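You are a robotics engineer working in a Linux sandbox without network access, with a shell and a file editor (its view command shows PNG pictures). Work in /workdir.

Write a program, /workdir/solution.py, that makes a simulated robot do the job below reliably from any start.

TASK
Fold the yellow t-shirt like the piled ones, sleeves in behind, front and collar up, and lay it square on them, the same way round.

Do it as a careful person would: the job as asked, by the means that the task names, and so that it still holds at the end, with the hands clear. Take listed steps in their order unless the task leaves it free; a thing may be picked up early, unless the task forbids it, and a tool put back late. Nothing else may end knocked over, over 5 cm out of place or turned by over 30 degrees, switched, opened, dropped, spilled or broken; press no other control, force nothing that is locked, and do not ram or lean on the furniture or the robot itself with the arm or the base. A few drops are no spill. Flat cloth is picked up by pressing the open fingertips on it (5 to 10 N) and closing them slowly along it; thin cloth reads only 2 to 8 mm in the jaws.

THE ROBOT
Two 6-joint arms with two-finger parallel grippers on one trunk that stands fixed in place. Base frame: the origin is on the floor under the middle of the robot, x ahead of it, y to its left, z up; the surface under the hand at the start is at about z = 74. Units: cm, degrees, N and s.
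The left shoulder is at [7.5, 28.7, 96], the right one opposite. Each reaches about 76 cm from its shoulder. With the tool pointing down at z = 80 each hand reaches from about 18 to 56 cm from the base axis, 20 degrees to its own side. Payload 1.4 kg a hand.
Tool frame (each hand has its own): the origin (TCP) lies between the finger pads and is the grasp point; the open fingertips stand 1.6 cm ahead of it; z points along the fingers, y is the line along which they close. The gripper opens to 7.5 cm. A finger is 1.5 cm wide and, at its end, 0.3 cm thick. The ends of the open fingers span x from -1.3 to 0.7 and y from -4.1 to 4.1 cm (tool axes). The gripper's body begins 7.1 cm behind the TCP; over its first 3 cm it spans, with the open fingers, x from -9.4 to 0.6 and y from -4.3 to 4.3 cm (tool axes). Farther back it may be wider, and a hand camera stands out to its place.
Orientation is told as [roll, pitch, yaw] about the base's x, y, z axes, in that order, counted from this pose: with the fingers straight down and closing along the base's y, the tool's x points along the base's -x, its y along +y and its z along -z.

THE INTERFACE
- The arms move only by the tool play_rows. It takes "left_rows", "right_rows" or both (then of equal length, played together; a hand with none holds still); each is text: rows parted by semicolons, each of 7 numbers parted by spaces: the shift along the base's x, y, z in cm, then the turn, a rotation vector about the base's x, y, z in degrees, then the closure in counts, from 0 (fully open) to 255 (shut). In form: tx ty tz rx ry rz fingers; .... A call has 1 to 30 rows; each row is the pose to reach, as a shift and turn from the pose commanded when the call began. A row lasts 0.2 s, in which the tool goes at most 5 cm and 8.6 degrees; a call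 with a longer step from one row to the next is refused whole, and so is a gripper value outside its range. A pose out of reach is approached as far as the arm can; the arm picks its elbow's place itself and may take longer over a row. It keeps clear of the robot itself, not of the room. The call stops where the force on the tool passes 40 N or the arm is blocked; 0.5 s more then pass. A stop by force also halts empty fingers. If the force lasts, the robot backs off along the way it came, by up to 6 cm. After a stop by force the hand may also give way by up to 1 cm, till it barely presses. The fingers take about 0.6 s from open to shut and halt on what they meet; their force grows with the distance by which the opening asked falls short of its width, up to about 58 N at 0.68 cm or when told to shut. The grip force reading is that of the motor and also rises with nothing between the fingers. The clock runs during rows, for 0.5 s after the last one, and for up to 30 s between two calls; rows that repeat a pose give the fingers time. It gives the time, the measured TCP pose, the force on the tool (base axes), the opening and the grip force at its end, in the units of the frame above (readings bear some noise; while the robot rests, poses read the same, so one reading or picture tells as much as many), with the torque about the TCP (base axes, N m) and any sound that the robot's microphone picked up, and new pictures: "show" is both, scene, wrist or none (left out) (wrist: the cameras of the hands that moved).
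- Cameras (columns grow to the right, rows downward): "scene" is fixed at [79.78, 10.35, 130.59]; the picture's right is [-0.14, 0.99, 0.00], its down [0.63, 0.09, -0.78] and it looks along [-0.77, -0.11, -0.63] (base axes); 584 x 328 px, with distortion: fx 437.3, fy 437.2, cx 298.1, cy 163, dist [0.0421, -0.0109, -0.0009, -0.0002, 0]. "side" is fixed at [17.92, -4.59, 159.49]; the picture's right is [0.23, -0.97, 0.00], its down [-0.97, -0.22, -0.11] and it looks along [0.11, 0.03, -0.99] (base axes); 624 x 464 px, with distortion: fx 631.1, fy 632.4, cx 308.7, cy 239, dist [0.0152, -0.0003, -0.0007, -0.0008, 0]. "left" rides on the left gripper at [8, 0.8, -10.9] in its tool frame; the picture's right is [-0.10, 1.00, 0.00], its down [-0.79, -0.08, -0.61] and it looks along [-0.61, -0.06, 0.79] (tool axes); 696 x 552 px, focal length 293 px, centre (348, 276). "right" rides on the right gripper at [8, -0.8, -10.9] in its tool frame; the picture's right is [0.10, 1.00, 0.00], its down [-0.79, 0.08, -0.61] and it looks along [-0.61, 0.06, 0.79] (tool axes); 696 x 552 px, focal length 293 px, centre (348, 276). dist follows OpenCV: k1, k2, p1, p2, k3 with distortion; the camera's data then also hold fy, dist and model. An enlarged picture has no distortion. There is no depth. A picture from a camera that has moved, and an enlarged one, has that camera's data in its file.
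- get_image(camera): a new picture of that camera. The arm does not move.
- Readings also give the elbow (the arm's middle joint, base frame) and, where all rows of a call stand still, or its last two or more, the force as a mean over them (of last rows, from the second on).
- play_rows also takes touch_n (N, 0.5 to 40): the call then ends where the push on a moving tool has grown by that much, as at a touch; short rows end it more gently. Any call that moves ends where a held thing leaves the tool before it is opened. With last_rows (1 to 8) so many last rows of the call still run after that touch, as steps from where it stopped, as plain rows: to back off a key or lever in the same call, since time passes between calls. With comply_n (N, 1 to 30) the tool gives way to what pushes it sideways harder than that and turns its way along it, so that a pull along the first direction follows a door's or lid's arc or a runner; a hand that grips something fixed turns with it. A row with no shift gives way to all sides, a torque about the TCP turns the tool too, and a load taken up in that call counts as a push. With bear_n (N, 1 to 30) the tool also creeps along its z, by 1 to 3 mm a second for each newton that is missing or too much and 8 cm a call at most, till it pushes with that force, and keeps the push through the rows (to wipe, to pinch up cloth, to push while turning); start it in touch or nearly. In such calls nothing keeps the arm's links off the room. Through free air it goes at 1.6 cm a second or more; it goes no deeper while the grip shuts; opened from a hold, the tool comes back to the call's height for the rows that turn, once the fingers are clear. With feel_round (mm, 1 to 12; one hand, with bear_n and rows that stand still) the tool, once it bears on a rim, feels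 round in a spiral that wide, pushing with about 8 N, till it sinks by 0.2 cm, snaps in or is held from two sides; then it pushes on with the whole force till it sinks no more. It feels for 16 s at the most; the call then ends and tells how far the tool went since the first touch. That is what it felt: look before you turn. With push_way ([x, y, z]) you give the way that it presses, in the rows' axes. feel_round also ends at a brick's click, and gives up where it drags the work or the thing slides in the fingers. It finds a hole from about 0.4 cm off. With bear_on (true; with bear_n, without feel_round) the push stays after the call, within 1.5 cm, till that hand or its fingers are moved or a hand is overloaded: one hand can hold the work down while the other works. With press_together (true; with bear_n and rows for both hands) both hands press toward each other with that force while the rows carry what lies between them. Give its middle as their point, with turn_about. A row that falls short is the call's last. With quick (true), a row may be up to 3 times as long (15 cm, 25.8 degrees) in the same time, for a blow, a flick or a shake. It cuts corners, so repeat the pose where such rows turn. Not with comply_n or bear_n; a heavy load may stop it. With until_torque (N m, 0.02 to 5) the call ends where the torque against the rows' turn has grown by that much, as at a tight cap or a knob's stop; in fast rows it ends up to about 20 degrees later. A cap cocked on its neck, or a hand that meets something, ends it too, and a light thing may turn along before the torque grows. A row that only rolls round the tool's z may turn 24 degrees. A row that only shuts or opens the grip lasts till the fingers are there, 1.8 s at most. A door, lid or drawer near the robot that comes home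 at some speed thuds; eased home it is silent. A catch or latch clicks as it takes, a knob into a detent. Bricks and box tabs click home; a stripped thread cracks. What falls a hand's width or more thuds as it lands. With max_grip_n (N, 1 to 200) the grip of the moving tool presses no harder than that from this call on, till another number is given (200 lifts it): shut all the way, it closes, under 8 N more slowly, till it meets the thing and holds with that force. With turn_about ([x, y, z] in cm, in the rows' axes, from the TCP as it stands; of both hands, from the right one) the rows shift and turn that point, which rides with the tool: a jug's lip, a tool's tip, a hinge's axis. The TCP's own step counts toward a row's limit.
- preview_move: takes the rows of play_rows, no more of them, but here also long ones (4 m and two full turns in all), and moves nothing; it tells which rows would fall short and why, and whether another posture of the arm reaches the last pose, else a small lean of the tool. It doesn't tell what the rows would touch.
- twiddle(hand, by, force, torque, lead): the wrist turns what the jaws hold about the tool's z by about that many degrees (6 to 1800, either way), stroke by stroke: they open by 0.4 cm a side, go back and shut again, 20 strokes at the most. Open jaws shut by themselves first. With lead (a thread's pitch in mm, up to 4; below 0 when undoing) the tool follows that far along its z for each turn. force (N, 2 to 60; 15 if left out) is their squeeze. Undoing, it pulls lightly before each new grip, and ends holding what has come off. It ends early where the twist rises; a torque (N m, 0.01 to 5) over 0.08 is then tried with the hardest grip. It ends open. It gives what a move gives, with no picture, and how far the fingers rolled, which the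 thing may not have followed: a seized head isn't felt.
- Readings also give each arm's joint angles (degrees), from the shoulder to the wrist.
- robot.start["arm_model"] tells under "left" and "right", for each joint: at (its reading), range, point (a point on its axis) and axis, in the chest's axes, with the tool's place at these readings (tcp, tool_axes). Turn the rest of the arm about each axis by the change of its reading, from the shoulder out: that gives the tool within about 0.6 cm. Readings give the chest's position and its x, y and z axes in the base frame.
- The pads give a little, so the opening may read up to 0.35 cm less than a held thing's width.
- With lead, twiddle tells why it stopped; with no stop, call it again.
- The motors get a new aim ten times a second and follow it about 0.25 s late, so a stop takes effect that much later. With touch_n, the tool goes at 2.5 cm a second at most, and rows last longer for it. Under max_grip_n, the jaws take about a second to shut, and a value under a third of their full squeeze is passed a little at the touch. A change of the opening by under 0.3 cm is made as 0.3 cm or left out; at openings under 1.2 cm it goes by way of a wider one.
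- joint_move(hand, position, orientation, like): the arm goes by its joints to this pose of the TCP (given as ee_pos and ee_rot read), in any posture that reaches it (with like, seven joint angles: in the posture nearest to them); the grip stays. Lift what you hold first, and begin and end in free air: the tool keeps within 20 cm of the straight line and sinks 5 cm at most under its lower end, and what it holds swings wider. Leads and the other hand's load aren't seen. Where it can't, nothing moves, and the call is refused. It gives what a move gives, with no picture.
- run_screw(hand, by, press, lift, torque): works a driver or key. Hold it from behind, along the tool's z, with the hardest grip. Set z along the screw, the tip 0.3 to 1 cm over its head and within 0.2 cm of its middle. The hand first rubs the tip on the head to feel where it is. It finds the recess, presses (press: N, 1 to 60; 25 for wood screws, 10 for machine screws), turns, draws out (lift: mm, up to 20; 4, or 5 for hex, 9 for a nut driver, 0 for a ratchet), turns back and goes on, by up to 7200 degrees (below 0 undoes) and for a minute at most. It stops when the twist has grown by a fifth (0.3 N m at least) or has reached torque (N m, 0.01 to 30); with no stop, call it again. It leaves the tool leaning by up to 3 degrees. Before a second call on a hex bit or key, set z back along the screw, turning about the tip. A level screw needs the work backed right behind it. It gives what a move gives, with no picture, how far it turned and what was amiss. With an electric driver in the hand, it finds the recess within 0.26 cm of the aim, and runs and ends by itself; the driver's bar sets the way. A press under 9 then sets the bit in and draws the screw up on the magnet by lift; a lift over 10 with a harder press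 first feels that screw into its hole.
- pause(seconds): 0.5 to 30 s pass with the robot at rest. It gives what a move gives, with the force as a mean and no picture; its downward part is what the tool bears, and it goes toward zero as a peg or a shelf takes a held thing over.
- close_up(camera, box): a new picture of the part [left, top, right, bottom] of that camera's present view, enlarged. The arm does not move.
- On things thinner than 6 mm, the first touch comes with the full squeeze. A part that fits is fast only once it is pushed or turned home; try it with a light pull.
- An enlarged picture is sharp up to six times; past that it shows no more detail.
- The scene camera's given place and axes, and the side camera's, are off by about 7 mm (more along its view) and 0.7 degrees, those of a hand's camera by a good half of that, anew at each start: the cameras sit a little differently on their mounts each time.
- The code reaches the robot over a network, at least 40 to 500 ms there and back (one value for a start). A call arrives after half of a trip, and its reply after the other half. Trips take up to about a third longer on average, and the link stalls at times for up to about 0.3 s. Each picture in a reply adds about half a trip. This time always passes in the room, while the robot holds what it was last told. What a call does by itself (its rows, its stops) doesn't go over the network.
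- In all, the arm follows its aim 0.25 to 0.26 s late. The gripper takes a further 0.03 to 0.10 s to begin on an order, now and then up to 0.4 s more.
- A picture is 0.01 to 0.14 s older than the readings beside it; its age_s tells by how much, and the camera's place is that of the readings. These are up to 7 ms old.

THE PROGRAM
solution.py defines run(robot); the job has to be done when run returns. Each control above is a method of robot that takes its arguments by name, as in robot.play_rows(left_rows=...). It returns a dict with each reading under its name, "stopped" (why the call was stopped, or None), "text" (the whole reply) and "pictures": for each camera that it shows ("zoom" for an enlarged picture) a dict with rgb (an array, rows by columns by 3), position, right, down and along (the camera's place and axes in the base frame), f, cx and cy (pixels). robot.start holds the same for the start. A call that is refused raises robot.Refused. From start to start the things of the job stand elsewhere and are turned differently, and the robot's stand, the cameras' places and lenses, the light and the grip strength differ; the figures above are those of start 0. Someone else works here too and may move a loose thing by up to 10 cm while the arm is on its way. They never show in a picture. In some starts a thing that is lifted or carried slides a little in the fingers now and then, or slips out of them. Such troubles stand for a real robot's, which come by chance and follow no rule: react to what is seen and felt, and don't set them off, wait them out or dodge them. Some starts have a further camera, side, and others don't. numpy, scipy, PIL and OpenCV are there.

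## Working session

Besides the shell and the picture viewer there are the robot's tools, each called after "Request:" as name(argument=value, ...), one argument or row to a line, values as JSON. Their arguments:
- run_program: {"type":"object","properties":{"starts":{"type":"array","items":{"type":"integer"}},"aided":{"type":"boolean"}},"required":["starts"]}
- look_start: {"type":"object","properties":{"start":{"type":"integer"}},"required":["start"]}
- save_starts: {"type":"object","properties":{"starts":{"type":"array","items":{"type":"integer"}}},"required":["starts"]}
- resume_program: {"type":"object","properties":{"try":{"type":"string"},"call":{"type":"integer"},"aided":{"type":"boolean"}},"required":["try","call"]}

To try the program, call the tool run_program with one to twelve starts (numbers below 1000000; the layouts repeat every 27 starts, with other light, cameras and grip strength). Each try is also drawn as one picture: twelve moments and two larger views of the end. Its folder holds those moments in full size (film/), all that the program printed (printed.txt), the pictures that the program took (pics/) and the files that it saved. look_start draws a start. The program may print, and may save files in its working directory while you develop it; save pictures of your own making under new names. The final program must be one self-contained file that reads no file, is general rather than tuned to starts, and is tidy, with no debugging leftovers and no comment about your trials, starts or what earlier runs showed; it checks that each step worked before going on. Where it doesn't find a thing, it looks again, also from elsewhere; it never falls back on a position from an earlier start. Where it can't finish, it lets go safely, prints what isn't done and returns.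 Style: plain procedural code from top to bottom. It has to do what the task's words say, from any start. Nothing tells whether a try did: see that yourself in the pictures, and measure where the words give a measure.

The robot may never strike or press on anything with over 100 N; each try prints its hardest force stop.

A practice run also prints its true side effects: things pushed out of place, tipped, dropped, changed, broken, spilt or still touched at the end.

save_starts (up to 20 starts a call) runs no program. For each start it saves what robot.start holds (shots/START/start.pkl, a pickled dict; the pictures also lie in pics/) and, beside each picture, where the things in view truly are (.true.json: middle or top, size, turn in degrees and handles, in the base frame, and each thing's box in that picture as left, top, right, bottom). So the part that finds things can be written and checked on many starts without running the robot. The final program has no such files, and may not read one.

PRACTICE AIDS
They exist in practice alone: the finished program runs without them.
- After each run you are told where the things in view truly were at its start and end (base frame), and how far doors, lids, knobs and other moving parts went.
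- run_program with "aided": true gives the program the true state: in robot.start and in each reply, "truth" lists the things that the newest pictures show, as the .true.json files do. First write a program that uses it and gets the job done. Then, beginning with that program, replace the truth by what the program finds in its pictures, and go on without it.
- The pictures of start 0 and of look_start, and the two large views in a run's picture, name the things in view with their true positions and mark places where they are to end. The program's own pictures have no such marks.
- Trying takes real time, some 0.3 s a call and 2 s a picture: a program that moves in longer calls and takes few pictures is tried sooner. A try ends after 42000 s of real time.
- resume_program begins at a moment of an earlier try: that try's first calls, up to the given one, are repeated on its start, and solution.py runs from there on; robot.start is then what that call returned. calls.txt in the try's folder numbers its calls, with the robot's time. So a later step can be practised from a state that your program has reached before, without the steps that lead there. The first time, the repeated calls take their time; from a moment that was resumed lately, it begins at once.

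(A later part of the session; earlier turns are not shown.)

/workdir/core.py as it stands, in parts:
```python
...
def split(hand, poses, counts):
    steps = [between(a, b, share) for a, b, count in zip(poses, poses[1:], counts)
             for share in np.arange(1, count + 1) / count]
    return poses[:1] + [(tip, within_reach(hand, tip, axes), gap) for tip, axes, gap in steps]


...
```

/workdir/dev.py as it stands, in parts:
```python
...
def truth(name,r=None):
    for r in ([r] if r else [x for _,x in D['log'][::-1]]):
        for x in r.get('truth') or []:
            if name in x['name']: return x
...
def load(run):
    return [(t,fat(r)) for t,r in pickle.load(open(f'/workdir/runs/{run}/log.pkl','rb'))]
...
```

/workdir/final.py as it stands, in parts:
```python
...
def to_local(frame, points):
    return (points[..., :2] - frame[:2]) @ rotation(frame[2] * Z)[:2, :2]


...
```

View /workdir/runs/016_start14/film.png

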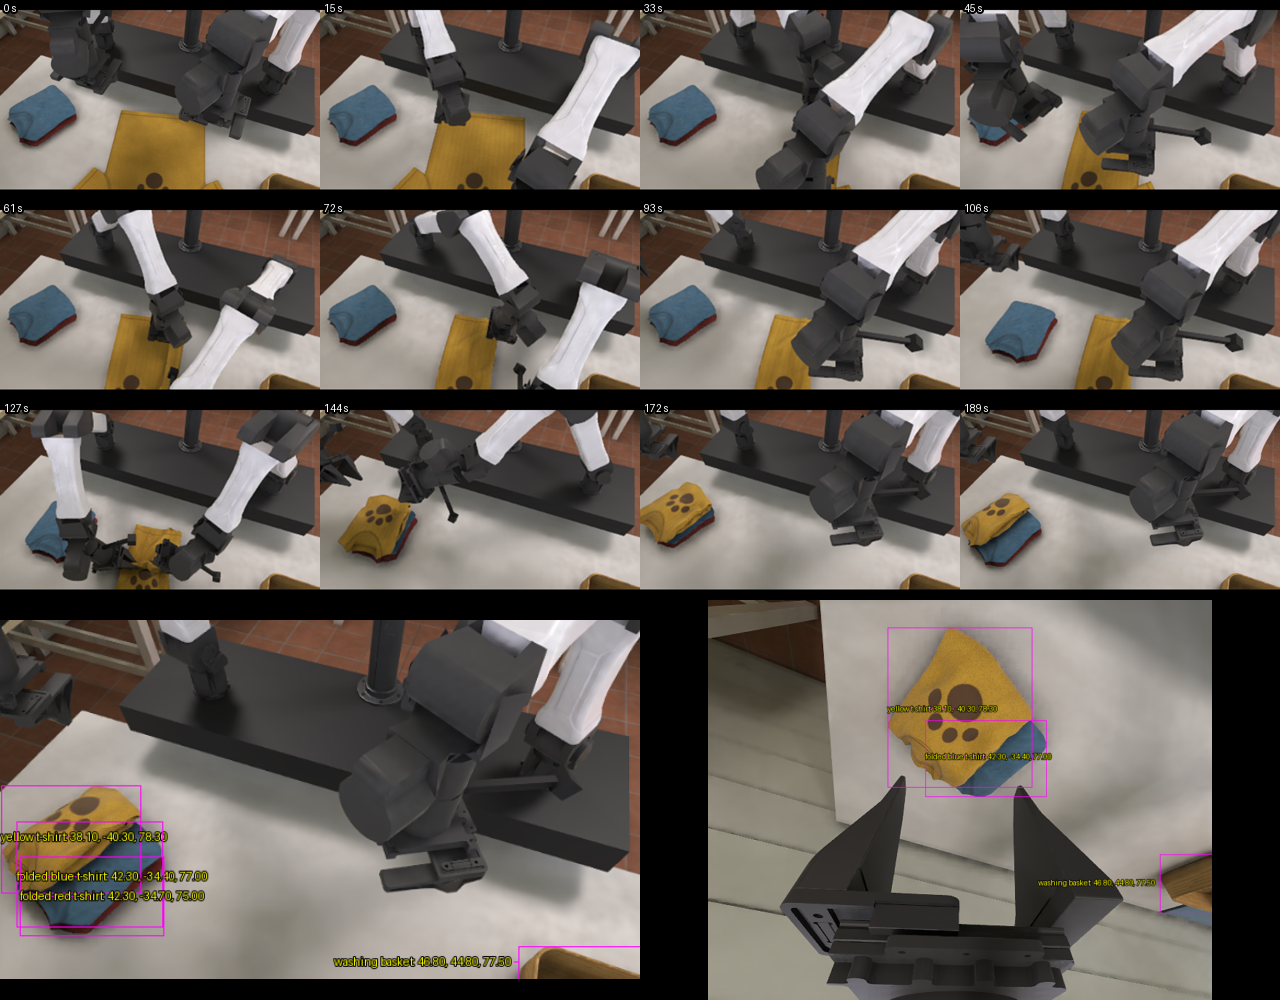

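```bash
cd /workdir && tail -16 runs/016_start14/trace.txt | cut -c1-200; cat runs/016_start14/printed.txt; python3 - <<'E'
from dev import *
L=pickle.load(open('runs/016_start14/log.pkl','rb'))
for t,r in L[-14:]:
    print(t,r['time'],[(x['name'][:12],x['centre'],x.get('yaw')) for x in r.get('truth') or [] if 'basket' not in x['name']], list(r.get('pictures',{})))
print(L[-7][1]['text'][:1500])
E
```

```text
#90 [end] play_rows n=12 t=168.6 real=3505
    r tip=[ 32.41 -37.96  98.64] rot=[  9.4  -7.9 -66.6] F=[2.6, -0.9, 1.6] gap=7.24 g=0.1
#92 [end] play_rows n=13 t=172.3 real=3513
    r tip=[ 31.25 -38.89  98.55] rot=[ -5.  -10.8  15.4] F=[2.8, -0.8, 2.4] gap=7.24 g=0.1
top [ 36.91 -40.03 -23.54] true [ 37.4 -39.9  77.  -26. ] [ 37.4 -40.1  75.  -29. ]
#94 [pat] play_rows n=21 t=177.6 real=3525
    r tip=[ 35.49 -32.96  85.05] rot=[   3.6   46.2 -112.7] F=[1.7, -2.7, -1.3] gap=7.24 g=0.1
#95 [pat] play_rows n=7 t=180.2 real=3699
    r tip=[ 36.82 -33.19  80.17] rot=[   9.    50.8 -110. ] F=[-8.7, -6.8, 27.8] gap=7.5 g=0.4
#96 [pat] play_rows n=4 t=181.7 real=3792
    r tip=[ 36.17 -33.14  85.29] rot=[   5.9   47.5 -111.9] F=[-0.1, -1.1, -2.5] gap=7.5 g=0.0
#97 [patted] play_rows n=11 t=184.6 real=3801
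    r tip=[ 33.7  -37.37  98.57] rot=[ 10.8  -6.  -67.7] F=[0.1, -0.1, -2.3] gap=7.5 g=0.1
#99 [patted] play_rows n=13 t=188.3 real=3808
    r tip=[ 32.33 -38.81  98.46] rot=[ -4.9 -10.8  15.6] F=[3.2, -0.9, 1.1] gap=7.5 g=0.0
Y2 {'centre': [38.1, -40.3, 78.3], 'corners': [[28.3, -44.4, 75.5], [45.0, -50.3, 75.1], [49.5, -36.1, 79.3], [32.7, -30.4, 79.4]], 'top_z': 81.5, 'own_corners': [[47.0, -38.2, 78.5], [44.5, -45.1, 76
11 6 9.3 1 The folded t-shirt measures 20.3 by 18.6 cm; its edges are up to 1.2 cm off the pile's.
slide1 159.9 [('yellow t-shi', [38.4, -30.2, 79.7], None), ('folded red t', [40.0, -29.6, 75.0], -90.0), ('folded blue ', [39.4, -29.9, 77.0], -87.0)] []
slide1 163.6 [('yellow t-shi', [36.4, -39.7, 79.7], None), ('folded red t', [37.4, -40.1, 75.0], -119.0), ('folded blue ', [37.5, -39.9, 77.0], -116.0)] []
slide1 165.5 [('yellow t-shi', [36.4, -39.8, 79.7], None), ('folded blue ', [37.4, -39.9, 77.0], -116.0), ('folded red t', [37.4, -40.1, 75.0], -119.0)] []
end 168.6 [('yellow t-shi', [36.4, -39.8, 79.7], None), ('folded blue ', [37.4, -39.9, 77.0], -116.0), ('folded red t', [37.4, -40.1, 75.0], -119.0)] []
end 168.6 [('yellow t-shi', [36.4, -39.8, 79.7], None), ('folded blue ', [37.4, -39.9, 77.0], -116.0), ('folded red t', [37.4, -40.1, 75.0], -119.0)] ['right']
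end 172.3 [('yellow t-shi', [36.4, -39.8, 79.7], None), ('folded blue ', [37.4, -39.9, 77.0], -116.0), ('folded red t', [37.4, -40.1, 75.0], -119.0)] []
end 172.3 [('yellow t-shi', [36.4, -39.8, 79.7], None), ('folded blue ', [37.4, -39.9, 77.0], -116.0), ('folded red t', [37.4, -40.1, 75.0], -119.0)] ['right']
pat 177.6 [('yellow t-shi', [36.4, -39.8, 79.7], None), ('folded blue ', [37.4, -39.9, 77.0], -116.0), ('folded red t', [37.4, -40.1, 75.0], -119.0)] []
pat 180.2 [('yellow t-shi', [37.7, -40.4, 78.8], None), ('folded blue ', [41.2, -36.3, 77.0], -110.0), ('folded red t', [41.2, -36.6, 75.0], -114.0)] []
pat 181.7 [('yellow t-shi', [38.1, -40.3, 78.3], None), ('folded blue ', [42.3, -34.4, 77.0], -107.0), ('folded red t', [42.3, -34.7, 75.0], -111.0)] []
patted 184.6 [('yellow t-shi', [38.1, -40.3, 78.3], None), ('folded blue ', [42.3, -34.4, 77.0], -107.0), ('folded red t', [42.3, -34.7, 75.0], -111.0)] []
patted 184.6 [('yellow t-shi', [38.1, -40.3, 78.3], None), ('folded blue ', [42.3, -34.4, 77.0], -107.0), ('folded red t', [42.3, -34.7, 75.0], -111.0)] ['right']
patted 188.3 [('yellow t-shi', [38.1, -40.3, 78.3], None), ('folded blue ', [42.3, -34.4, 77.0], -107.0), ('folded red t', [42.3, -34.7, 75.0], -111.0)] []
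patted 188.3 [('yellow t-shi', [38.1, -40.3, 78.3], None), ('folded blue ', [42.3, -34.4, 77.0], -107.0), ('folded red t', [42.3, -34.7, 75.0], -111.0)] ['right']
time: 177.6
left_ee_pos: [33.86, 17.79, 98.05]
left_ee_rot: [0.6, -3.4, -56.6]
left_force: [-0.2, 0.0, 0.5]
left_moment: [-0.05, 0.02, 0.05]
left_finger_gap: 7.45
left_grasp_force: 0.0
left_joint angles: [27.2, 12.2, 0.0, 90.5, 74.0, 88.9, -29.4]
left_elbow: [12.69, 26.5, 121.8]
right_ee_pos: [35.33, -34.05, 86.78]
right_ee_rot: [3.6, 46.2, -112.7]
right_force: [1.7, -2.7, -1.3]
right_moment: [-0.01, 0.02, 0.03]
right_finger_gap: 7.24
right_grasp_force: 0.1
right_joint angles: [-37.8, 22.8, 0.0, 126.4, 41.3, 44.7, 72.0]
right_elbow: [15.69, -37.51, 120.31]
right joints allow a turn about the tool's z of: [40.0, -200.0]
chest position: [0.01, -0.01, 96.01]
chest axes: [[1.0, 0.0, 0.0], [0.0, 1.0, 0.0], [0.0, 0.0, 1.0]]
```

```bash
cd /workdir && echo ==12; grep -n "" runs/016_start12/trace.txt | sed -n '/hover3/,$p' | cut -c1-170 | head -70; echo ==10; tail -32 runs/016_start10/trace.txt | cut -c1-250
```

```text
==12
119:#61 [hover3] play_rows n=17 t=116.3 real=2036
120:    l tip=[44.42  4.27 81.51] rot=[ -1.6 -42.  -89.7] F=[-0.6, -0.3, 2.1] gap=7.18 g=0.0
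121:    r tip=[ 46.05 -25.2   87.8 ] rot=[  1.2  30.1 -89. ] F=[0.9, -0.5, 0.1] gap=7.2 g=0.0
122:#63 [pinch3] play_rows n=5 t=118.5 real=2064
123:    l tip=[44.43  4.26 75.07] rot=[ -2.  -42.7 -89.7] F=[-1.5, -0.3, 3.8] gap=7.18 g=0.0
124:#64 [pinch3] play_rows n=4 t=120.0 real=2123
125:    l tip=[44.49  3.78 74.94] rot=[ -2.  -44.4 -90.2] F=[-3.82, 2.24, 7.47] gap=7.18 g=0.0
126:#65 [pinch3] play_rows n=1 t=123.8 real=2265
127:    l tip=[44.51  3.31 74.91] rot=[ -2.3 -45.9 -90.4] F=[-4.8, 1.7, 9.0] gap=0.26 g=36.9
128:#66 [pinch3] play_rows n=3 t=125.8 real=2329
129:    l tip=[45.56  3.04 75.1 ] rot=[  2.  -46.2 -93.4] F=[3.3, -1.9, 5.9] gap=7.15 g=0.1
130:#67 [pinch3] play_rows n=3 t=127.1 real=2374
131:    l tip=[44.65  4.03 76.22] rot=[ -1.1 -43.4 -90.6] F=[0.7, -0.2, -1.3] gap=7.15 g=0.1
132:#68 [pinch3] play_rows n=3 t=128.4 real=2412
133:    l tip=[44.46  4.11 75.07] rot=[ -1.8 -43.1 -90. ] F=[-1.4, 0.2, 2.7] gap=7.15 g=0.1
134:#69 [pinch3] play_rows n=4 t=130.0 real=2454
135:    l tip=[44.45  3.63 74.79] rot=[ -2.2 -44.9 -90.1] F=[-1.66, 2.34, 8.15] gap=7.15 g=0.0
136:#70 [pinch3] play_rows n=1 t=133.6 real=2570
137:    l tip=[44.12  3.21 74.8 ] rot=[ -3.7 -46.4 -89.3] F=[0.2, 1.2, 12.0] gap=0.21 g=36.6
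138:#71 [pinch3] play_rows n=3 t=140.2 real=2759
139:    l tip=[45.46  3.01 74.99] rot=[  1.2 -46.5 -92.8] F=[-0.5, 0.6, 6.3] gap=7.2 g=0.1
140:#72 [pinch3] play_rows n=3 t=141.5 real=2805
141:    l tip=[44.62  4.08 76.15] rot=[ -1.6 -43.4 -90.2] F=[0.8, -0.2, -3.1] gap=7.23 g=0.1
142:#73 [pinch3] play_rows n=3 t=142.8 real=2840
143:    l tip=[44.46  4.21 74.91] rot=[ -2.4 -43.1 -89.6] F=[-0.3, 0.5, 2.5] gap=7.23 g=0.1
144:#74 [pinch3] play_rows n=4 t=144.3 real=2881
145:    l tip=[44.38  4.02 74.69] rot=[ -3.1 -44.  -89.3] F=[-4.7, 4.81, 12.73] gap=7.2 g=0.0
146:#75 [pinch3] play_rows n=1 t=148.3 real=3021
147:    l tip=[44.14  3.15 74.73] rot=[ -3.5 -46.6 -89.8] F=[-4.3, 2.1, 12.6] gap=0.18 g=36.1
148:#76 [pinch3] play_rows n=3 t=150.3 real=3088
149:    l tip=[45.66  3.01 74.9 ] rot=[  2.  -46.6 -93.5] F=[-0.9, 1.5, 8.3] gap=7.15 g=0.1
150:#77 [pinch3] play_rows n=3 t=151.6 real=3128
151:    l tip=[44.76  4.12 75.86] rot=[ -1.3 -43.4 -90.5] F=[0.8, -0.1, -3.0] gap=7.18 g=0.0
152:#78 [open3] play_rows n=6 t=154.1 real=3159
153:    l tip=[44.73  5.26 78.54] rot=[ -1.3 -42.8 -90.4] F=[-1.1, 0.5, -0.6] gap=3.85 g=0.0
154:#79 [open3] play_rows n=4 t=156.2 real=3163
155:    l tip=[45.78  8.3  86.75] rot=[ -1.3 -42.4 -90.1] F=[-0.8, -0.4, -2.3] gap=4.06 g=0.1
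156:#80 [open3] play_rows n=9 t=158.7 real=3168
157:    l tip=[34.43 17.9  96.05] rot=[  0.4  -3.3 -60.5] F=[0.9, 1.1, -1.3] gap=7.33 g=0.0
158:slide [ 39.73 -35.05  27.5 ] [ 42.81 -40.87  30.29] 1 true [ 40.1 -35.5  77.   28. ] [ 40.5 -35.   75.   25. ]
159:#81 [slide1] play_rows n=19 t=163.8 real=3178
160:    r tip=[ 32.75 -22.78  84.76] rot=[-44.4  -2.3  11. ] F=[2.8, 2.8, -0.7] gap=0.44 g=0.1
161:#82 [slide1] play_rows n=6 t=165.8 real=3182
162:    r tip=[ 33.65 -24.44  75.06] rot=[-44.2  -2.5  11.1] F=[0.3, 0.6, 1.3] gap=0.44 g=0.0
163:#83 [slide1] play_rows n=10 t=168.5 real=3192
164:    r tip=[ 37.67 -32.99  74.61] rot=[-44.4  -2.3  13.7] F=[2.9, 2.2, -2.5] gap=0.44 g=0.1
165:#84 [slide1] play_rows n=5 t=170.2 real=3198
166:    r tip=[ 35.69 -28.8   84.54] rot=[-45.   -2.9  15. ] F=[-0.4, 0.4, -2.5] gap=0.44 g=0.0
167:#85 [end] play_rows n=15 t=173.9 real=3206
168:    r tip=[ 37.99 -38.6   99.06] rot=[  9.9  -9.2 -68.7] F=[0.4, -0.3, -1.7] gap=7.25 g=0.0
169:#87 [end] play_rows n=14 t=178.0 real=3217
170:    r tip=[ 36.78 -39.67  99.04] rot=[ -7.2 -11.2  15.6] F=[4.2, -1.4, 1.3] gap=7.25 g=0.1
171:top [ 43.07 -40.24  32.  ] true [ 43.4 -40.7  77.   32. ] [ 43.7 -40.7  75.   30. ]
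172:#89 [pat] play_rows n=14 t=182.1 real=3228
173:    r tip=[ 35.73 -39.17  86.  ] rot=[  4.7  24.5 -58.5] F=[-1.3, 0.3, 1.2] gap=2.65 g=0.0
174:#90 [pat] play_rows n=7 t=184.3 real=3233
175:    r tip=[ 36.12 -39.05  79.01] rot=[  0.3  32.2 -59.4] F=[-4.0, 2.0, 1.1] gap=2.65 g=0.0
176:#91 [pat] play_rows n=4 t=185.9 real=3237
177:    r tip=[ 35.49 -39.06  85.84] rot=[  4.5  25.4 -58.8] F=[3.4, -2.4, -0.1] gap=2.65 g=0.0
178:#92 [pat] play_rows n=3 t=187.2 real=3240
179:    r tip=[ 38.19 -42.75  86.23] rot=[  7.3  20.3 -60.7] F=[-4.1, 3.0, -0.5] gap=2.65 g=0.1
180:#93 [pat] play_rows n=7 t=189.3 real=3245
181:    r tip=[ 38.45 -42.81  79.02] rot=[  3.3  26.8 -60. ] F=[-5.1, 3.3, 1.0] gap=2.65 g=0.1
182:#94 [pat] play_rows n=4 t=190.9 real=3250
183:    r tip=[ 37.88 -42.88  85.74] rot=[  6.6  20.6 -59.9] F=[3.7, -2.3, -1.3] gap=2.65 g=0.0
184:#95 [pat] play_rows n=3 t=192.3 real=3253
185:    r tip=[ 40.62 -46.67  85.99] rot=[  9.3  15.2 -61.5] F=[-3.8, 3.7, 0.8] gap=2.65 g=0.1
186:#96 [pat] play_rows n=7 t=194.4 real=3257
187:    r tip=[ 40.55 -46.54  79.14] rot=[  5.9  21.2 -60.7] F=[-4.8, 2.5, 0.0] gap=2.65 g=0.0
188:#97 [pat] play_rows n=4 t=196.0 real=3262
==10
    r tip=[66.86 -8.29 74.54] rot=[ 41.  -25.1 -16.2] F=[-6.6, -0.7, 4.0] gap=0.29 g=35.9
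    ! left hand out of reach, approached as far as the arm can: row 5 (row 5: the arm would meet the other arm; short by 0.7 cm and 0.0 degrees)
#19 [pinch1] pause n=0 t=29.1 real=410
    l tip=[35.1  -6.97 78.57] rot=[ -5.7 -10.7  -0.7] F=[-3.84, 5.08, 0.52] gap=3.95 g=0.1
    r tip=[66.86 -8.29 74.54] rot=[ 41.  -25.  -16.2] F=[-6.77, -1.21, 3.27] gap=0.29 g=36.3
#20 [pinch1] play_rows n=4 t=29.9 real=430
    l tip=[35.1  -6.97 78.57] rot=[ -5.7 -10.7  -0.7] F=[-3.8, 3.9, 0.3] gap=3.95 g=0.1
    ! left hand out of reach, approached as far as the arm can: row 1 (row 1: the arm would meet the other arm; short by 0.7 cm and 0.0 degrees)
#21 [pinch1] pause n=0 t=31.0 real=462
    l tip=[35.11 -6.98 78.56] rot=[ -5.8 -10.7  -0.7] F=[-3.69, 4.24, 0.54] gap=3.95 g=0.0
    r tip=[66.86 -8.28 74.54] rot=[ 41.1 -25.  -16.2] F=[-5.94, -0.99, 3.56] gap=0.29 g=36.3
#22 [pinch1] play_rows n=4 t=31.9 real=487
    l tip=[35.13 -7.01 78.43] rot=[ -5.7 -10.7  -0.7] F=[-3.8, 4.6, 0.8] gap=3.95 g=0.0
    ! left hand out of reach, approached as far as the arm can: row 1 (row 1: the arm would meet the other arm; short by 0.5 cm and 0.0 degrees)
#23 [pinch1] pause n=0 t=33.0 real=519
    l tip=[35.14 -7.04 78.41] rot=[ -5.7 -10.7  -0.7] F=[-3.99, 5.22, 0.52] gap=3.95 g=0.0
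    r tip=[66.86 -8.27 74.54] rot=[ 41.1 -25.  -16.2] F=[-5.15, -1.06, 3.0] gap=0.29 g=35.7
#24 [pinch1] play_rows n=4 t=33.8 real=542
    l tip=[35.14 -7.04 78.41] rot=[ -5.7 -10.7  -0.7] F=[-3.3, 3.8, 1.4] gap=3.95 g=0.1
    ! left hand out of reach, approached as far as the arm can: row 1 (row 1: the arm would meet the other arm; short by 0.7 cm and 0.0 degrees)
#25 [pinch1] pause n=0 t=34.9 real=572
    l tip=[35.15 -7.05 78.41] rot=[ -5.7 -10.7  -0.7] F=[-3.52, 4.75, 0.43] gap=3.95 g=0.1
    r tip=[66.85 -8.26 74.54] rot=[ 41.1 -25.  -16.2] F=[-4.6, -1.11, 3.25] gap=0.29 g=36.1
#26 [pinch1] play_rows n=2 t=35.9 real=601
    l tip=[35.15 -7.05 78.41] rot=[ -5.7 -10.7  -0.7] F=[-3.3, 4.1, -0.4] gap=3.95 g=0.1
    r tip=[66.85 -8.26 74.54] rot=[ 41.1 -25.  -16.2] F=[-4.7, -0.4, 3.5] gap=0.29 g=36.1
#27 [open1] play_rows n=6 t=37.8 real=672
    l tip=[35.   -6.88 80.87] rot=[ -5.2 -10.4  -0.7] F=[1.3, -0.5, -3.0] gap=3.36 g=0.2
    r tip=[65.32 -8.86 76.15] rot=[ 41.2 -22.5 -16.1] F=[7.7, 2.1, -2.2] gap=3.46 g=0.0
#28 [open1] play_rows n=4 t=39.7 real=707
    l tip=[36.13 -2.98 88.95] rot=[ -4.8 -10.9   0.1] F=[-0.2, -1.0, -1.8] gap=3.95 g=0.0
    r tip=[ 67.27 -12.36  84.5 ] rot=[ 41.2 -24.5 -17.9] F=[-1.1, -0.4, -2.3] gap=4.05 g=0.0
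```

```bash
cd /workdir && python3 - <<'E'
from dev import *
import final as F
for s in (15,21,25,26,14,11,7,8,3,6):
    L=pickle.load(open(f'runs/016_start{s}/log.pkl','rb')); v=open(f'runs/016_start{s}/trace.txt').readline().split()[2:]
    out=[]
    for tag in('after3','end','patted'):
        rr=[r for t,r in L if t==tag]
        if not rr: continue
        Y,B=truth('yellow',rr[-1]),truth('blue',rr[-1]); f=np.r_[B['centre'][:2],B['yaw']+90]
        c=F.to_local(f,np.array(Y['corners'])); 
        out.append(f"{tag} top {Y['top_z']} u[{c[:,0].min():.1f},{c[:,0].max():.1f}] v[{c[:,1].min():.1f},{c[:,1].max():.1f}] B{np.round(f,1)}")
    print(s,v); print('   '+'\n   '.join(out))
print({k:v for k,v in Y.items()}); print(B)
E
sed -n '/^slide.* 1 true/,/^top/p' runs/016_start21/trace.txt | cut -c1-400
```

```text
15 ['4.5', '8.7', '1']
   after3 top 81.6 u[-8.9,10.7] v[-9.5,7.3] B[ 36.4 -37.2  24. ]
   end top 81.9 u[-9.2,10.4] v[-10.0,6.9] B[ 41.4 -50.7  23. ]
   patted top 81.5 u[-9.2,10.5] v[-9.8,7.3] B[ 41.4 -50.7  23. ]
21 ['4.5', '9.3', '0']
   after3 top 82.1 u[-8.1,8.8] v[-8.2,8.9] B[ 42.5 -30.1  14. ]
   end top 82.1 u[-8.2,8.9] v[-8.4,8.8] B[ 40.3 -42.6 -36. ]
   patted top 81.9 u[-8.7,8.9] v[-8.3,8.8] B[ 40.3 -42.6 -36. ]
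25 ['6', '8.7', '0']
   after3 top 82.4 u[-9.1,11.0] v[-9.7,7.0] B[ 42.9 -32.   18. ]
   end top 82.4 u[-9.2,11.0] v[-9.8,7.0] B[ 43.  -43.6   1. ]
   patted top 82.1 u[-9.7,11.0] v[-9.7,7.0] B[ 43.  -43.6   1. ]
26 ['6', '9.3', '0']
   after3 top 81.5 u[-8.4,9.5] v[-10.2,9.4] B[ 36.1 -37.9  22. ]
   end top 81.6 u[-8.5,9.6] v[-10.3,9.3] B[ 38.  -47.2   6. ]
   patted top 81.4 u[-8.7,9.5] v[-10.3,9.2] B[ 38.  -47.1   6. ]
14 ['6', '9.3', '1']
   after3 top 81.8 u[-9.5,8.6] v[-8.8,8.7] B[ 39.4 -29.9   3. ]
   end top 81.8 u[-9.4,8.7] v[-8.8,8.7] B[ 37.4 -39.9 -26. ]
   patted top 81.5 u[-10.5,7.4] v[-14.4,1.0] B[ 42.3 -34.4 -17. ]
11 ['4.5', '8.7', '0']
   after3 top 82.1 u[-8.6,8.9] v[-8.6,8.5] B[ 32.6 -37.2  11. ]
   end top 82.1 u[-8.6,9.0] v[-8.6,8.3] B[ 32.7 -44.7  -9. ]
   patted top 81.9 u[-8.8,9.0] v[-8.5,8.2] B[ 32.7 -44.7  -9. ]
7 ['4.5', '9.3', '1']
   after3 top 82.1 u[-9.6,8.6] v[-9.9,8.5] B[ 38.1 -36.8  23. ]
   end top 82.1 u[-9.9,8.6] v[-9.9,8.6] B[ 40.1 -42.8   9. ]
   patted top 81.7 u[-10.0,8.7] v[-9.7,8.5] B[ 40.1 -42.8   9. ]
8 ['3', '8.7', '0']
   after3 top 81.9 u[-8.6,10.4] v[-11.5,6.7] B[ 33.6 -36.6  31. ]
   end top 81.7 u[-8.9,10.5] v[-10.4,6.6] B[ 36.7 -42.9  37. ]
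   patted top 81.5 u[-9.1,10.3] v[-10.1,6.7] B[ 36.7 -42.9  36. ]
3 ['3', '8.7', '1']
   after3 top 82.4 u[-9.1,10.6] v[-10.2,6.8] B[ 35.8 -39.2  30. ]
   end top 82.3 u[-9.1,10.7] v[-10.1,6.8] B[ 37.3 -43.1  29. ]
   patted top 81.7 u[-9.3,10.7] v[-9.7,7.2] B[ 37.3 -43.1  29. ]
6 ['3', '9.3', '1']
   after3 top 81.9 u[-9.3,9.3] v[-9.2,7.0] B[ 39.1 -33.8  17. ]
   end top 81.9 u[-9.3,9.3] v[-9.1,6.9] B[ 39.9 -38.6  -1. ]
   patted top 81.7 u[-9.3,9.6] v[-9.3,7.1] B[ 39.9 -38.6  -1. ]
{'name': 'yellow t-shirt', 'centre': [39.4, -38.8, 79.5], 'corners': [[30.5, -45.5, 78.7], [49.1, -48.1, 78.6], [49.6, -32.5, 79.0], [30.7, -31.3, 79.7]], 'top_z': 81.7, 'own_corners': [[44.8, -35.4, 78.9], [47.0, -40.2, 78.7], [45.1, -36.2, 79.2], [45.8, -41.9, 80.3]], 'lies_open': 0.28, 'neck': [49.5, -40.8, 78.2]}
{'name': 'folded blue t-shirt', 'centre': [39.9, -38.6, 77.0], 'size': [18.0, 19.9, 2.0], 'yaw': -91.0, 'tilt': 0, 'foot_top_z': [76.0, 78.1]}
slide [ 41.88 -29.92  15.06] [ 39.55 -42.54 -27.95] 1 true [ 42.5 -30.1  77.   14. ] [ 43.  -29.5  75.   11. ]
#85 [slide1] play_rows n=8 t=153.9 real=3364
    r tip=[ 41.86 -15.08  83.93] rot=[-43.2  -7.8  18.2] F=[-2.8, -4.4, -0.9] gap=1.02 g=0.0
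#86 [slide1] play_rows n=6 t=155.7 real=3369
    r tip=[ 42.72 -17.19  74.74] rot=[-44.9  -5.6   7.1] F=[-1.6, -1.2, 6.2] gap=0.45 g=0.1
#87 [slide1] play_rows n=19 t=157.4 real=3373 STOP=stopped in row 6 (right hand): the force on the tool passed its limit at 40 N (the readings are from after the stop); the commanded pose is now the me
    r tip=[ 43.13 -19.12  74.75] rot=[-43.   -4.9   2.3] F=[5.1, 3.0, 0.6] gap=0.45 g=0.0
#88 [slide1] pause n=0 t=158.5 real=3375
    l tip=[34.08 17.58 96.39] rot=[  1.   -4.4 -61.4] F=[0.4, -0.14, 0.38] gap=7.42 g=0.0
    r tip=[ 43.11 -19.    74.81] rot=[-43.3  -5.1   2.9] F=[3.99, 2.53, 1.06] gap=0.45 g=0.1
#89 [slide1] play_rows n=8 t=160.8 real=3447
    r tip=[ 49.33 -31.63  84.23] rot=[-43.2 -11.7  -6.7] F=[1.2, -0.3, -1.2] gap=0.47 g=0.0
#90 [end] play_rows n=12 t=163.9 real=3463
    r tip=[ 35.32 -40.18  99.27] rot=[  8.7 -10.5 -68. ] F=[3.5, -1.0, 1.9] gap=7.5 g=0.0
#92 [end] play_rows n=13 t=167.4 real=3472
    r tip=[ 34.39 -41.25  99.2 ] rot=[-7.9 -9.4 14.9] F=[3.2, -2.1, 2.2] gap=7.5 g=0.0
top [ 42.22 -40.45 -22.59] true [ 42.4 -40.1  77.  -26. ] [ 42.4 -40.1  75.  -28. ]
slide [ 42.22 -40.45 -22.59] [ 39.55 -42.54 -27.95] 1 true [ 42.4 -40.1  77.  -26. ] [ 42.4 -40.1  75.  -28. ]
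#95 [slide1] play_rows n=9 t=171.5 real=3483
    r tip=[ 53.01 -29.47  84.69] rot=[-43.2 -12.4   2.3] F=[-5.2, -2.3, 1.1] gap=0.8 g=0.0
#96 [slide1] play_rows n=6 t=173.3 real=3489
    r tip=[ 52.23 -31.55  75.13] rot=[-44.2 -10.6  -6.7] F=[-7.9, -2.0, 1.3] gap=0.6 g=0.1
#97 [slide1] play_rows n=8 t=175.6 real=3536
    r tip=[ 49.   -36.99  74.79] rot=[-43.3  -9.1 -18.5] F=[1.4, 3.1, 1.6] gap=0.6 g=0.1
#98 [slide1] play_rows n=5 t=177.2 real=3551
    r tip=[ 50.96 -32.68  84.57] rot=[-43.5 -11.9  -5.3] F=[6.3, 1.9, -0.6] gap=0.6 g=0.1
#99 [end] play_rows n=12 t=180.3 real=3559
    r tip=[ 35.45 -40.34  99.2 ] rot=[  8.7 -10.5 -68.2] F=[3.4, -1.3, 1.3] gap=7.5 g=0.0
#101 [end] play_rows n=13 t=184.1 real=3568
    r tip=[ 34.4  -41.23  99.28] rot=[-8.  -9.6 15.8] F=[2.7, -1.4, 1.5] gap=7.5 g=0.1
top [ 40.13 -43.16 -33.64] true [ 40.3 -42.6  77.  -36. ] [ 40.1 -42.4  75.  -38. ]
```

```bash
cd /workdir && python3 strips.py after3 6 16:15,21,25,26,14,11,7,8,3,6
```

```text
(no output)
```

View /workdir/v.png

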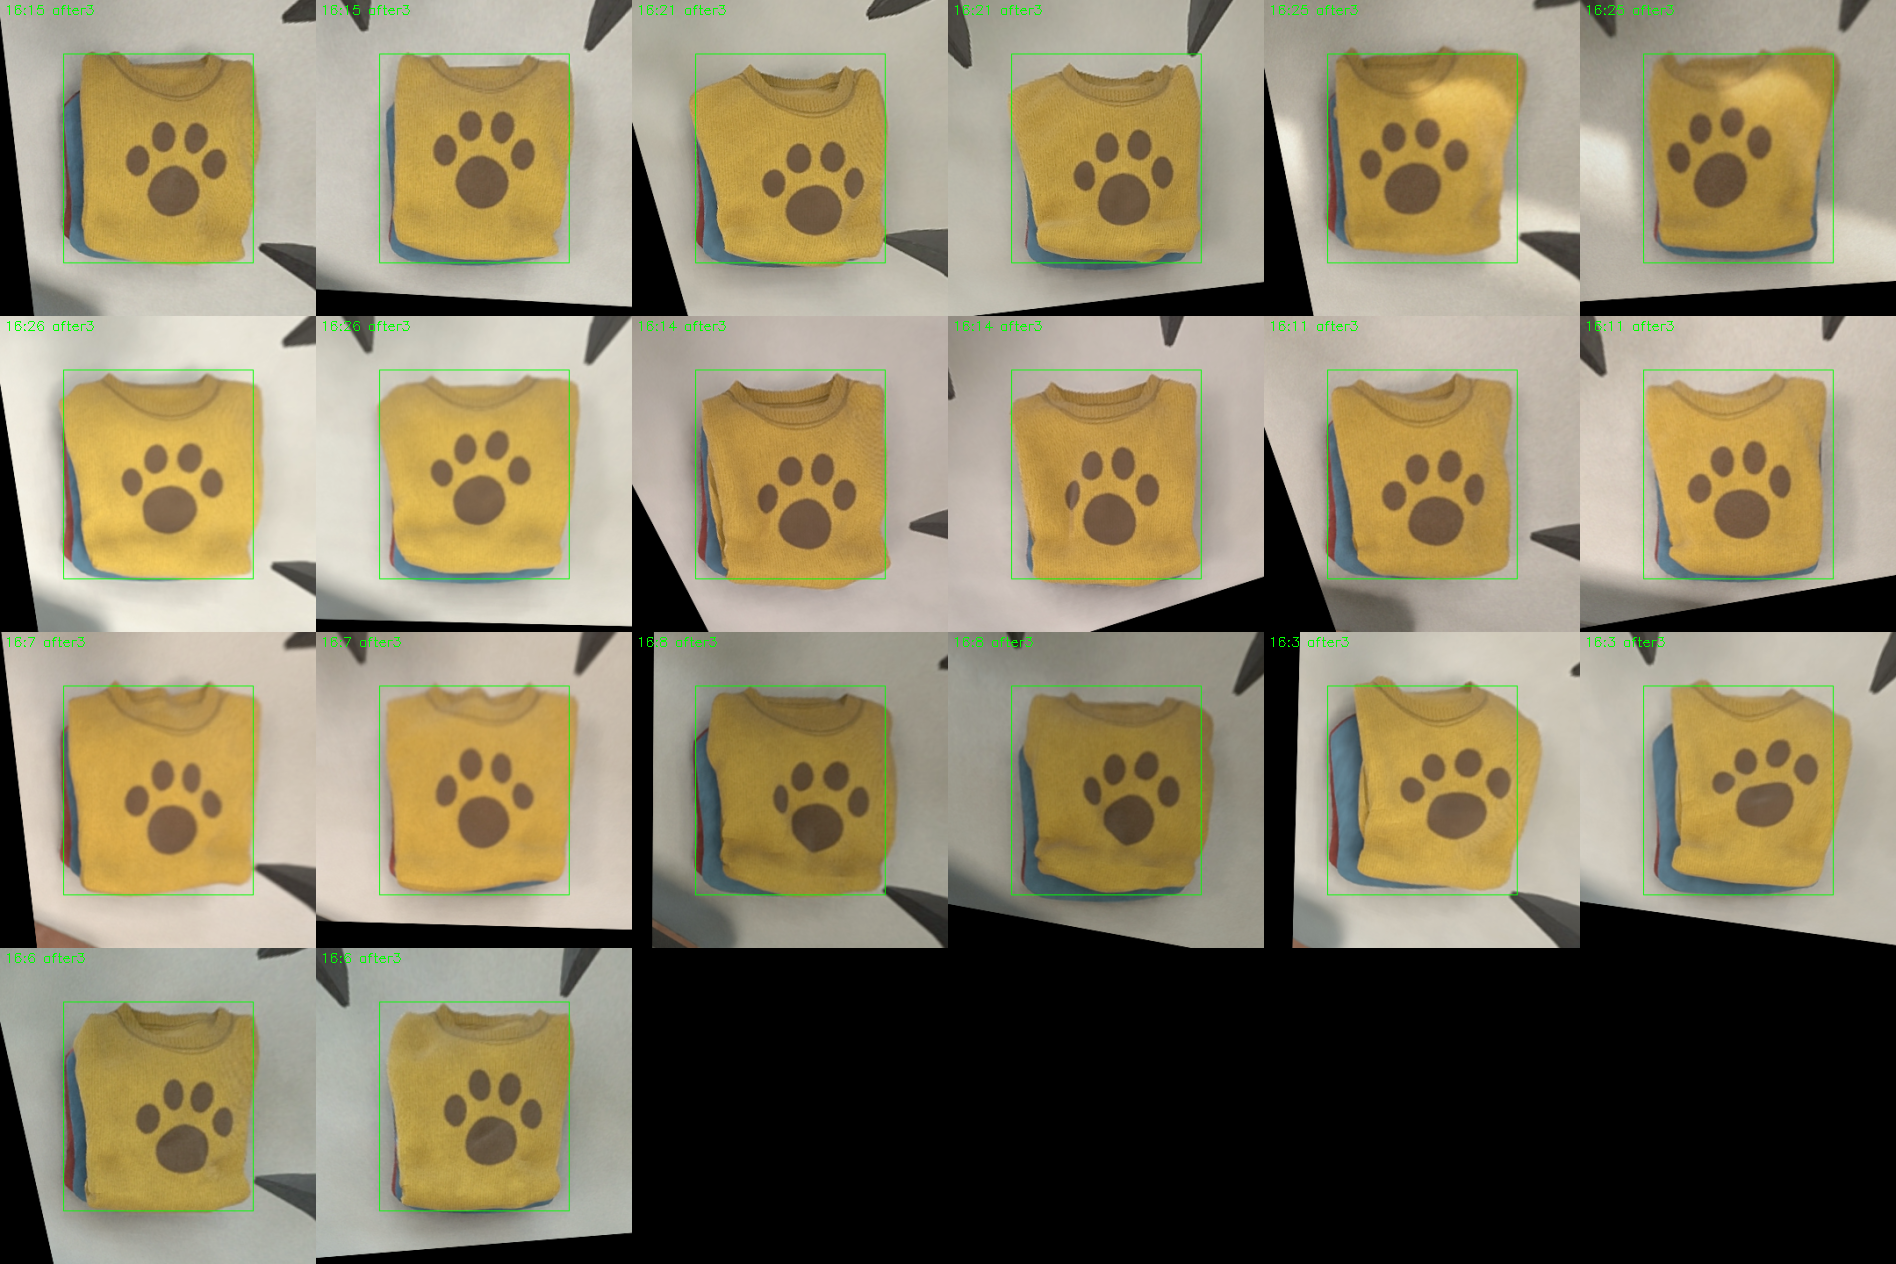

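```bash
cd /workdir && for s in 15 21 25 26 14 11 7 8 3 6 12; do echo "$s $(grep -h 'variant\|^held\|^located\|MOVED\|LAY\|^frame' runs/016_start$s/trace.txt | sed 's/located \[.*\] \[/[/; s/held //; s/right/r/; s/left/l/; s/other.*//' | tr '\n' '|')"; done; python3 strips.py after2 11 16:15,21,25,26,14,11,7,8,3,6,12; cp v.png v2.png; python3 strips.py after1 6 16:15,21,25,26,14,11,7,8,3,6,12
```

```text
15 variant 7 4.5 8.7 1|frame [20.6  -5.97  0.22]|r 0.32 42.7|l 0.33 42.6|[-6.27, 30.0] 0.7 |l 0.32 52.8|r 0.33 52.7|[-7.97, 8.31] 0.86 |l 0.63 47.3|r 0.66 46.7|
21 variant 4 4.5 9.3 0|frame [21.39 -5.98 13.48]|r 0.35 34.9|l 0.35 33.6|[-7.15, 30.0] 0.58 |l 0.35 33.4|r 0.3 37.4|[-6.44, 10.73] 1.11 |l 0.6 42.1|r 0.68 47.9|
25 variant 2 6 8.7 0|frame [23.07  2.87 -2.12]|r 0.36 33.0|l 0.29 54.2|[-6.62, 30.0] 0.54 |MOVED?|[-4.95, 30.0] 2.89|l 0.31 33.5|r 0.29 32.7|[-6.14, 9.09] 0.86 |l 0.65 47.2|r 0.6 32.8|
26 variant 5 6 9.3 0|frame [19.76 -3.77  2.31]|r 0.3 57.9|l 0.3 36.6|[-6.66, 30.0] 0.62 |l 0.39 36.3|r 0.33 38.0|[-6.91, 8.5] 1.78 |l 0.69 34.8|r 0.66 34.8|
14 variant 11 6 9.3 1|frame [20.65 -1.16 14.07]|r 0.31 51.9|l 0.34 39.9|[-7.0, 30.0] 0.54 |l 0.32 52.2|r 0.32 52.2|[-6.63, 10.62] 1.16 |l 0.62 48.2|r 0.64 39.0|
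11 variant 1 4.5 8.7 0|frame [21.01 -3.94  6.06]|r 0.3 36.6|l 0.33 37.8|[-6.46, 30.0] 0.62 |l 0.33 37.8|r 0.33 37.9|[-6.38, 8.53] 1.59 |l 0.54 37.9|r 0.63 37.8|
7 variant 10 4.5 9.3 1|frame [26.28 -0.47  2.87]|r 0.29 36.2|l 0.31 36.2|[-6.46, 30.0] 0.53 |MOVED?|[-6.36, 30.0] 0.59|l 0.34 39.0|r 0.3 36.4|[-6.47, 9.89] 1.25 |l 0.6 35.4|r 0.66 40.6|
8 variant 0 3 8.7 0|frame [20.77  0.05 -5.58]|r 0.28 40.7|l 0.31 37.3|[-6.64, 30.0] 0.59 |l 0.31 60.0|r 0.34 37.7|[-6.55, 8.89] 1.96 |l 0.56 38.2|r 0.56 37.8|
3 variant 6 3 8.7 1|frame [18.51 -1.27  3.17]|r 0.31 35.5|l 0.32 38.0|[-6.67, 30.0] 0.59 |l 0.34 36.3|r 0.32 36.9|[-6.48, 7.63] 1.44 |l 0.61 47.0|r 0.59 41.1|
6 variant 9 3 9.3 1|frame [17.28  3.15 -2.16]|r 0.31 33.7|l 0.39 33.6|[-6.27, 30.0] 0.6 |l 0.36 33.9|r 0.31 54.4|[-7.24, 10.03] 0.98 |l 0.81 40.2|r 0.68 37.3|
12 variant 3 3 9.3 0|frame [24.57  2.45 -1.37]|r 0.31 37.1|l 0.34 37.3|[-6.28, 30.0] 0.57 |l 0.34 37.4|r 0.31 37.3|[-6.57, 9.99] 1.16 |
```

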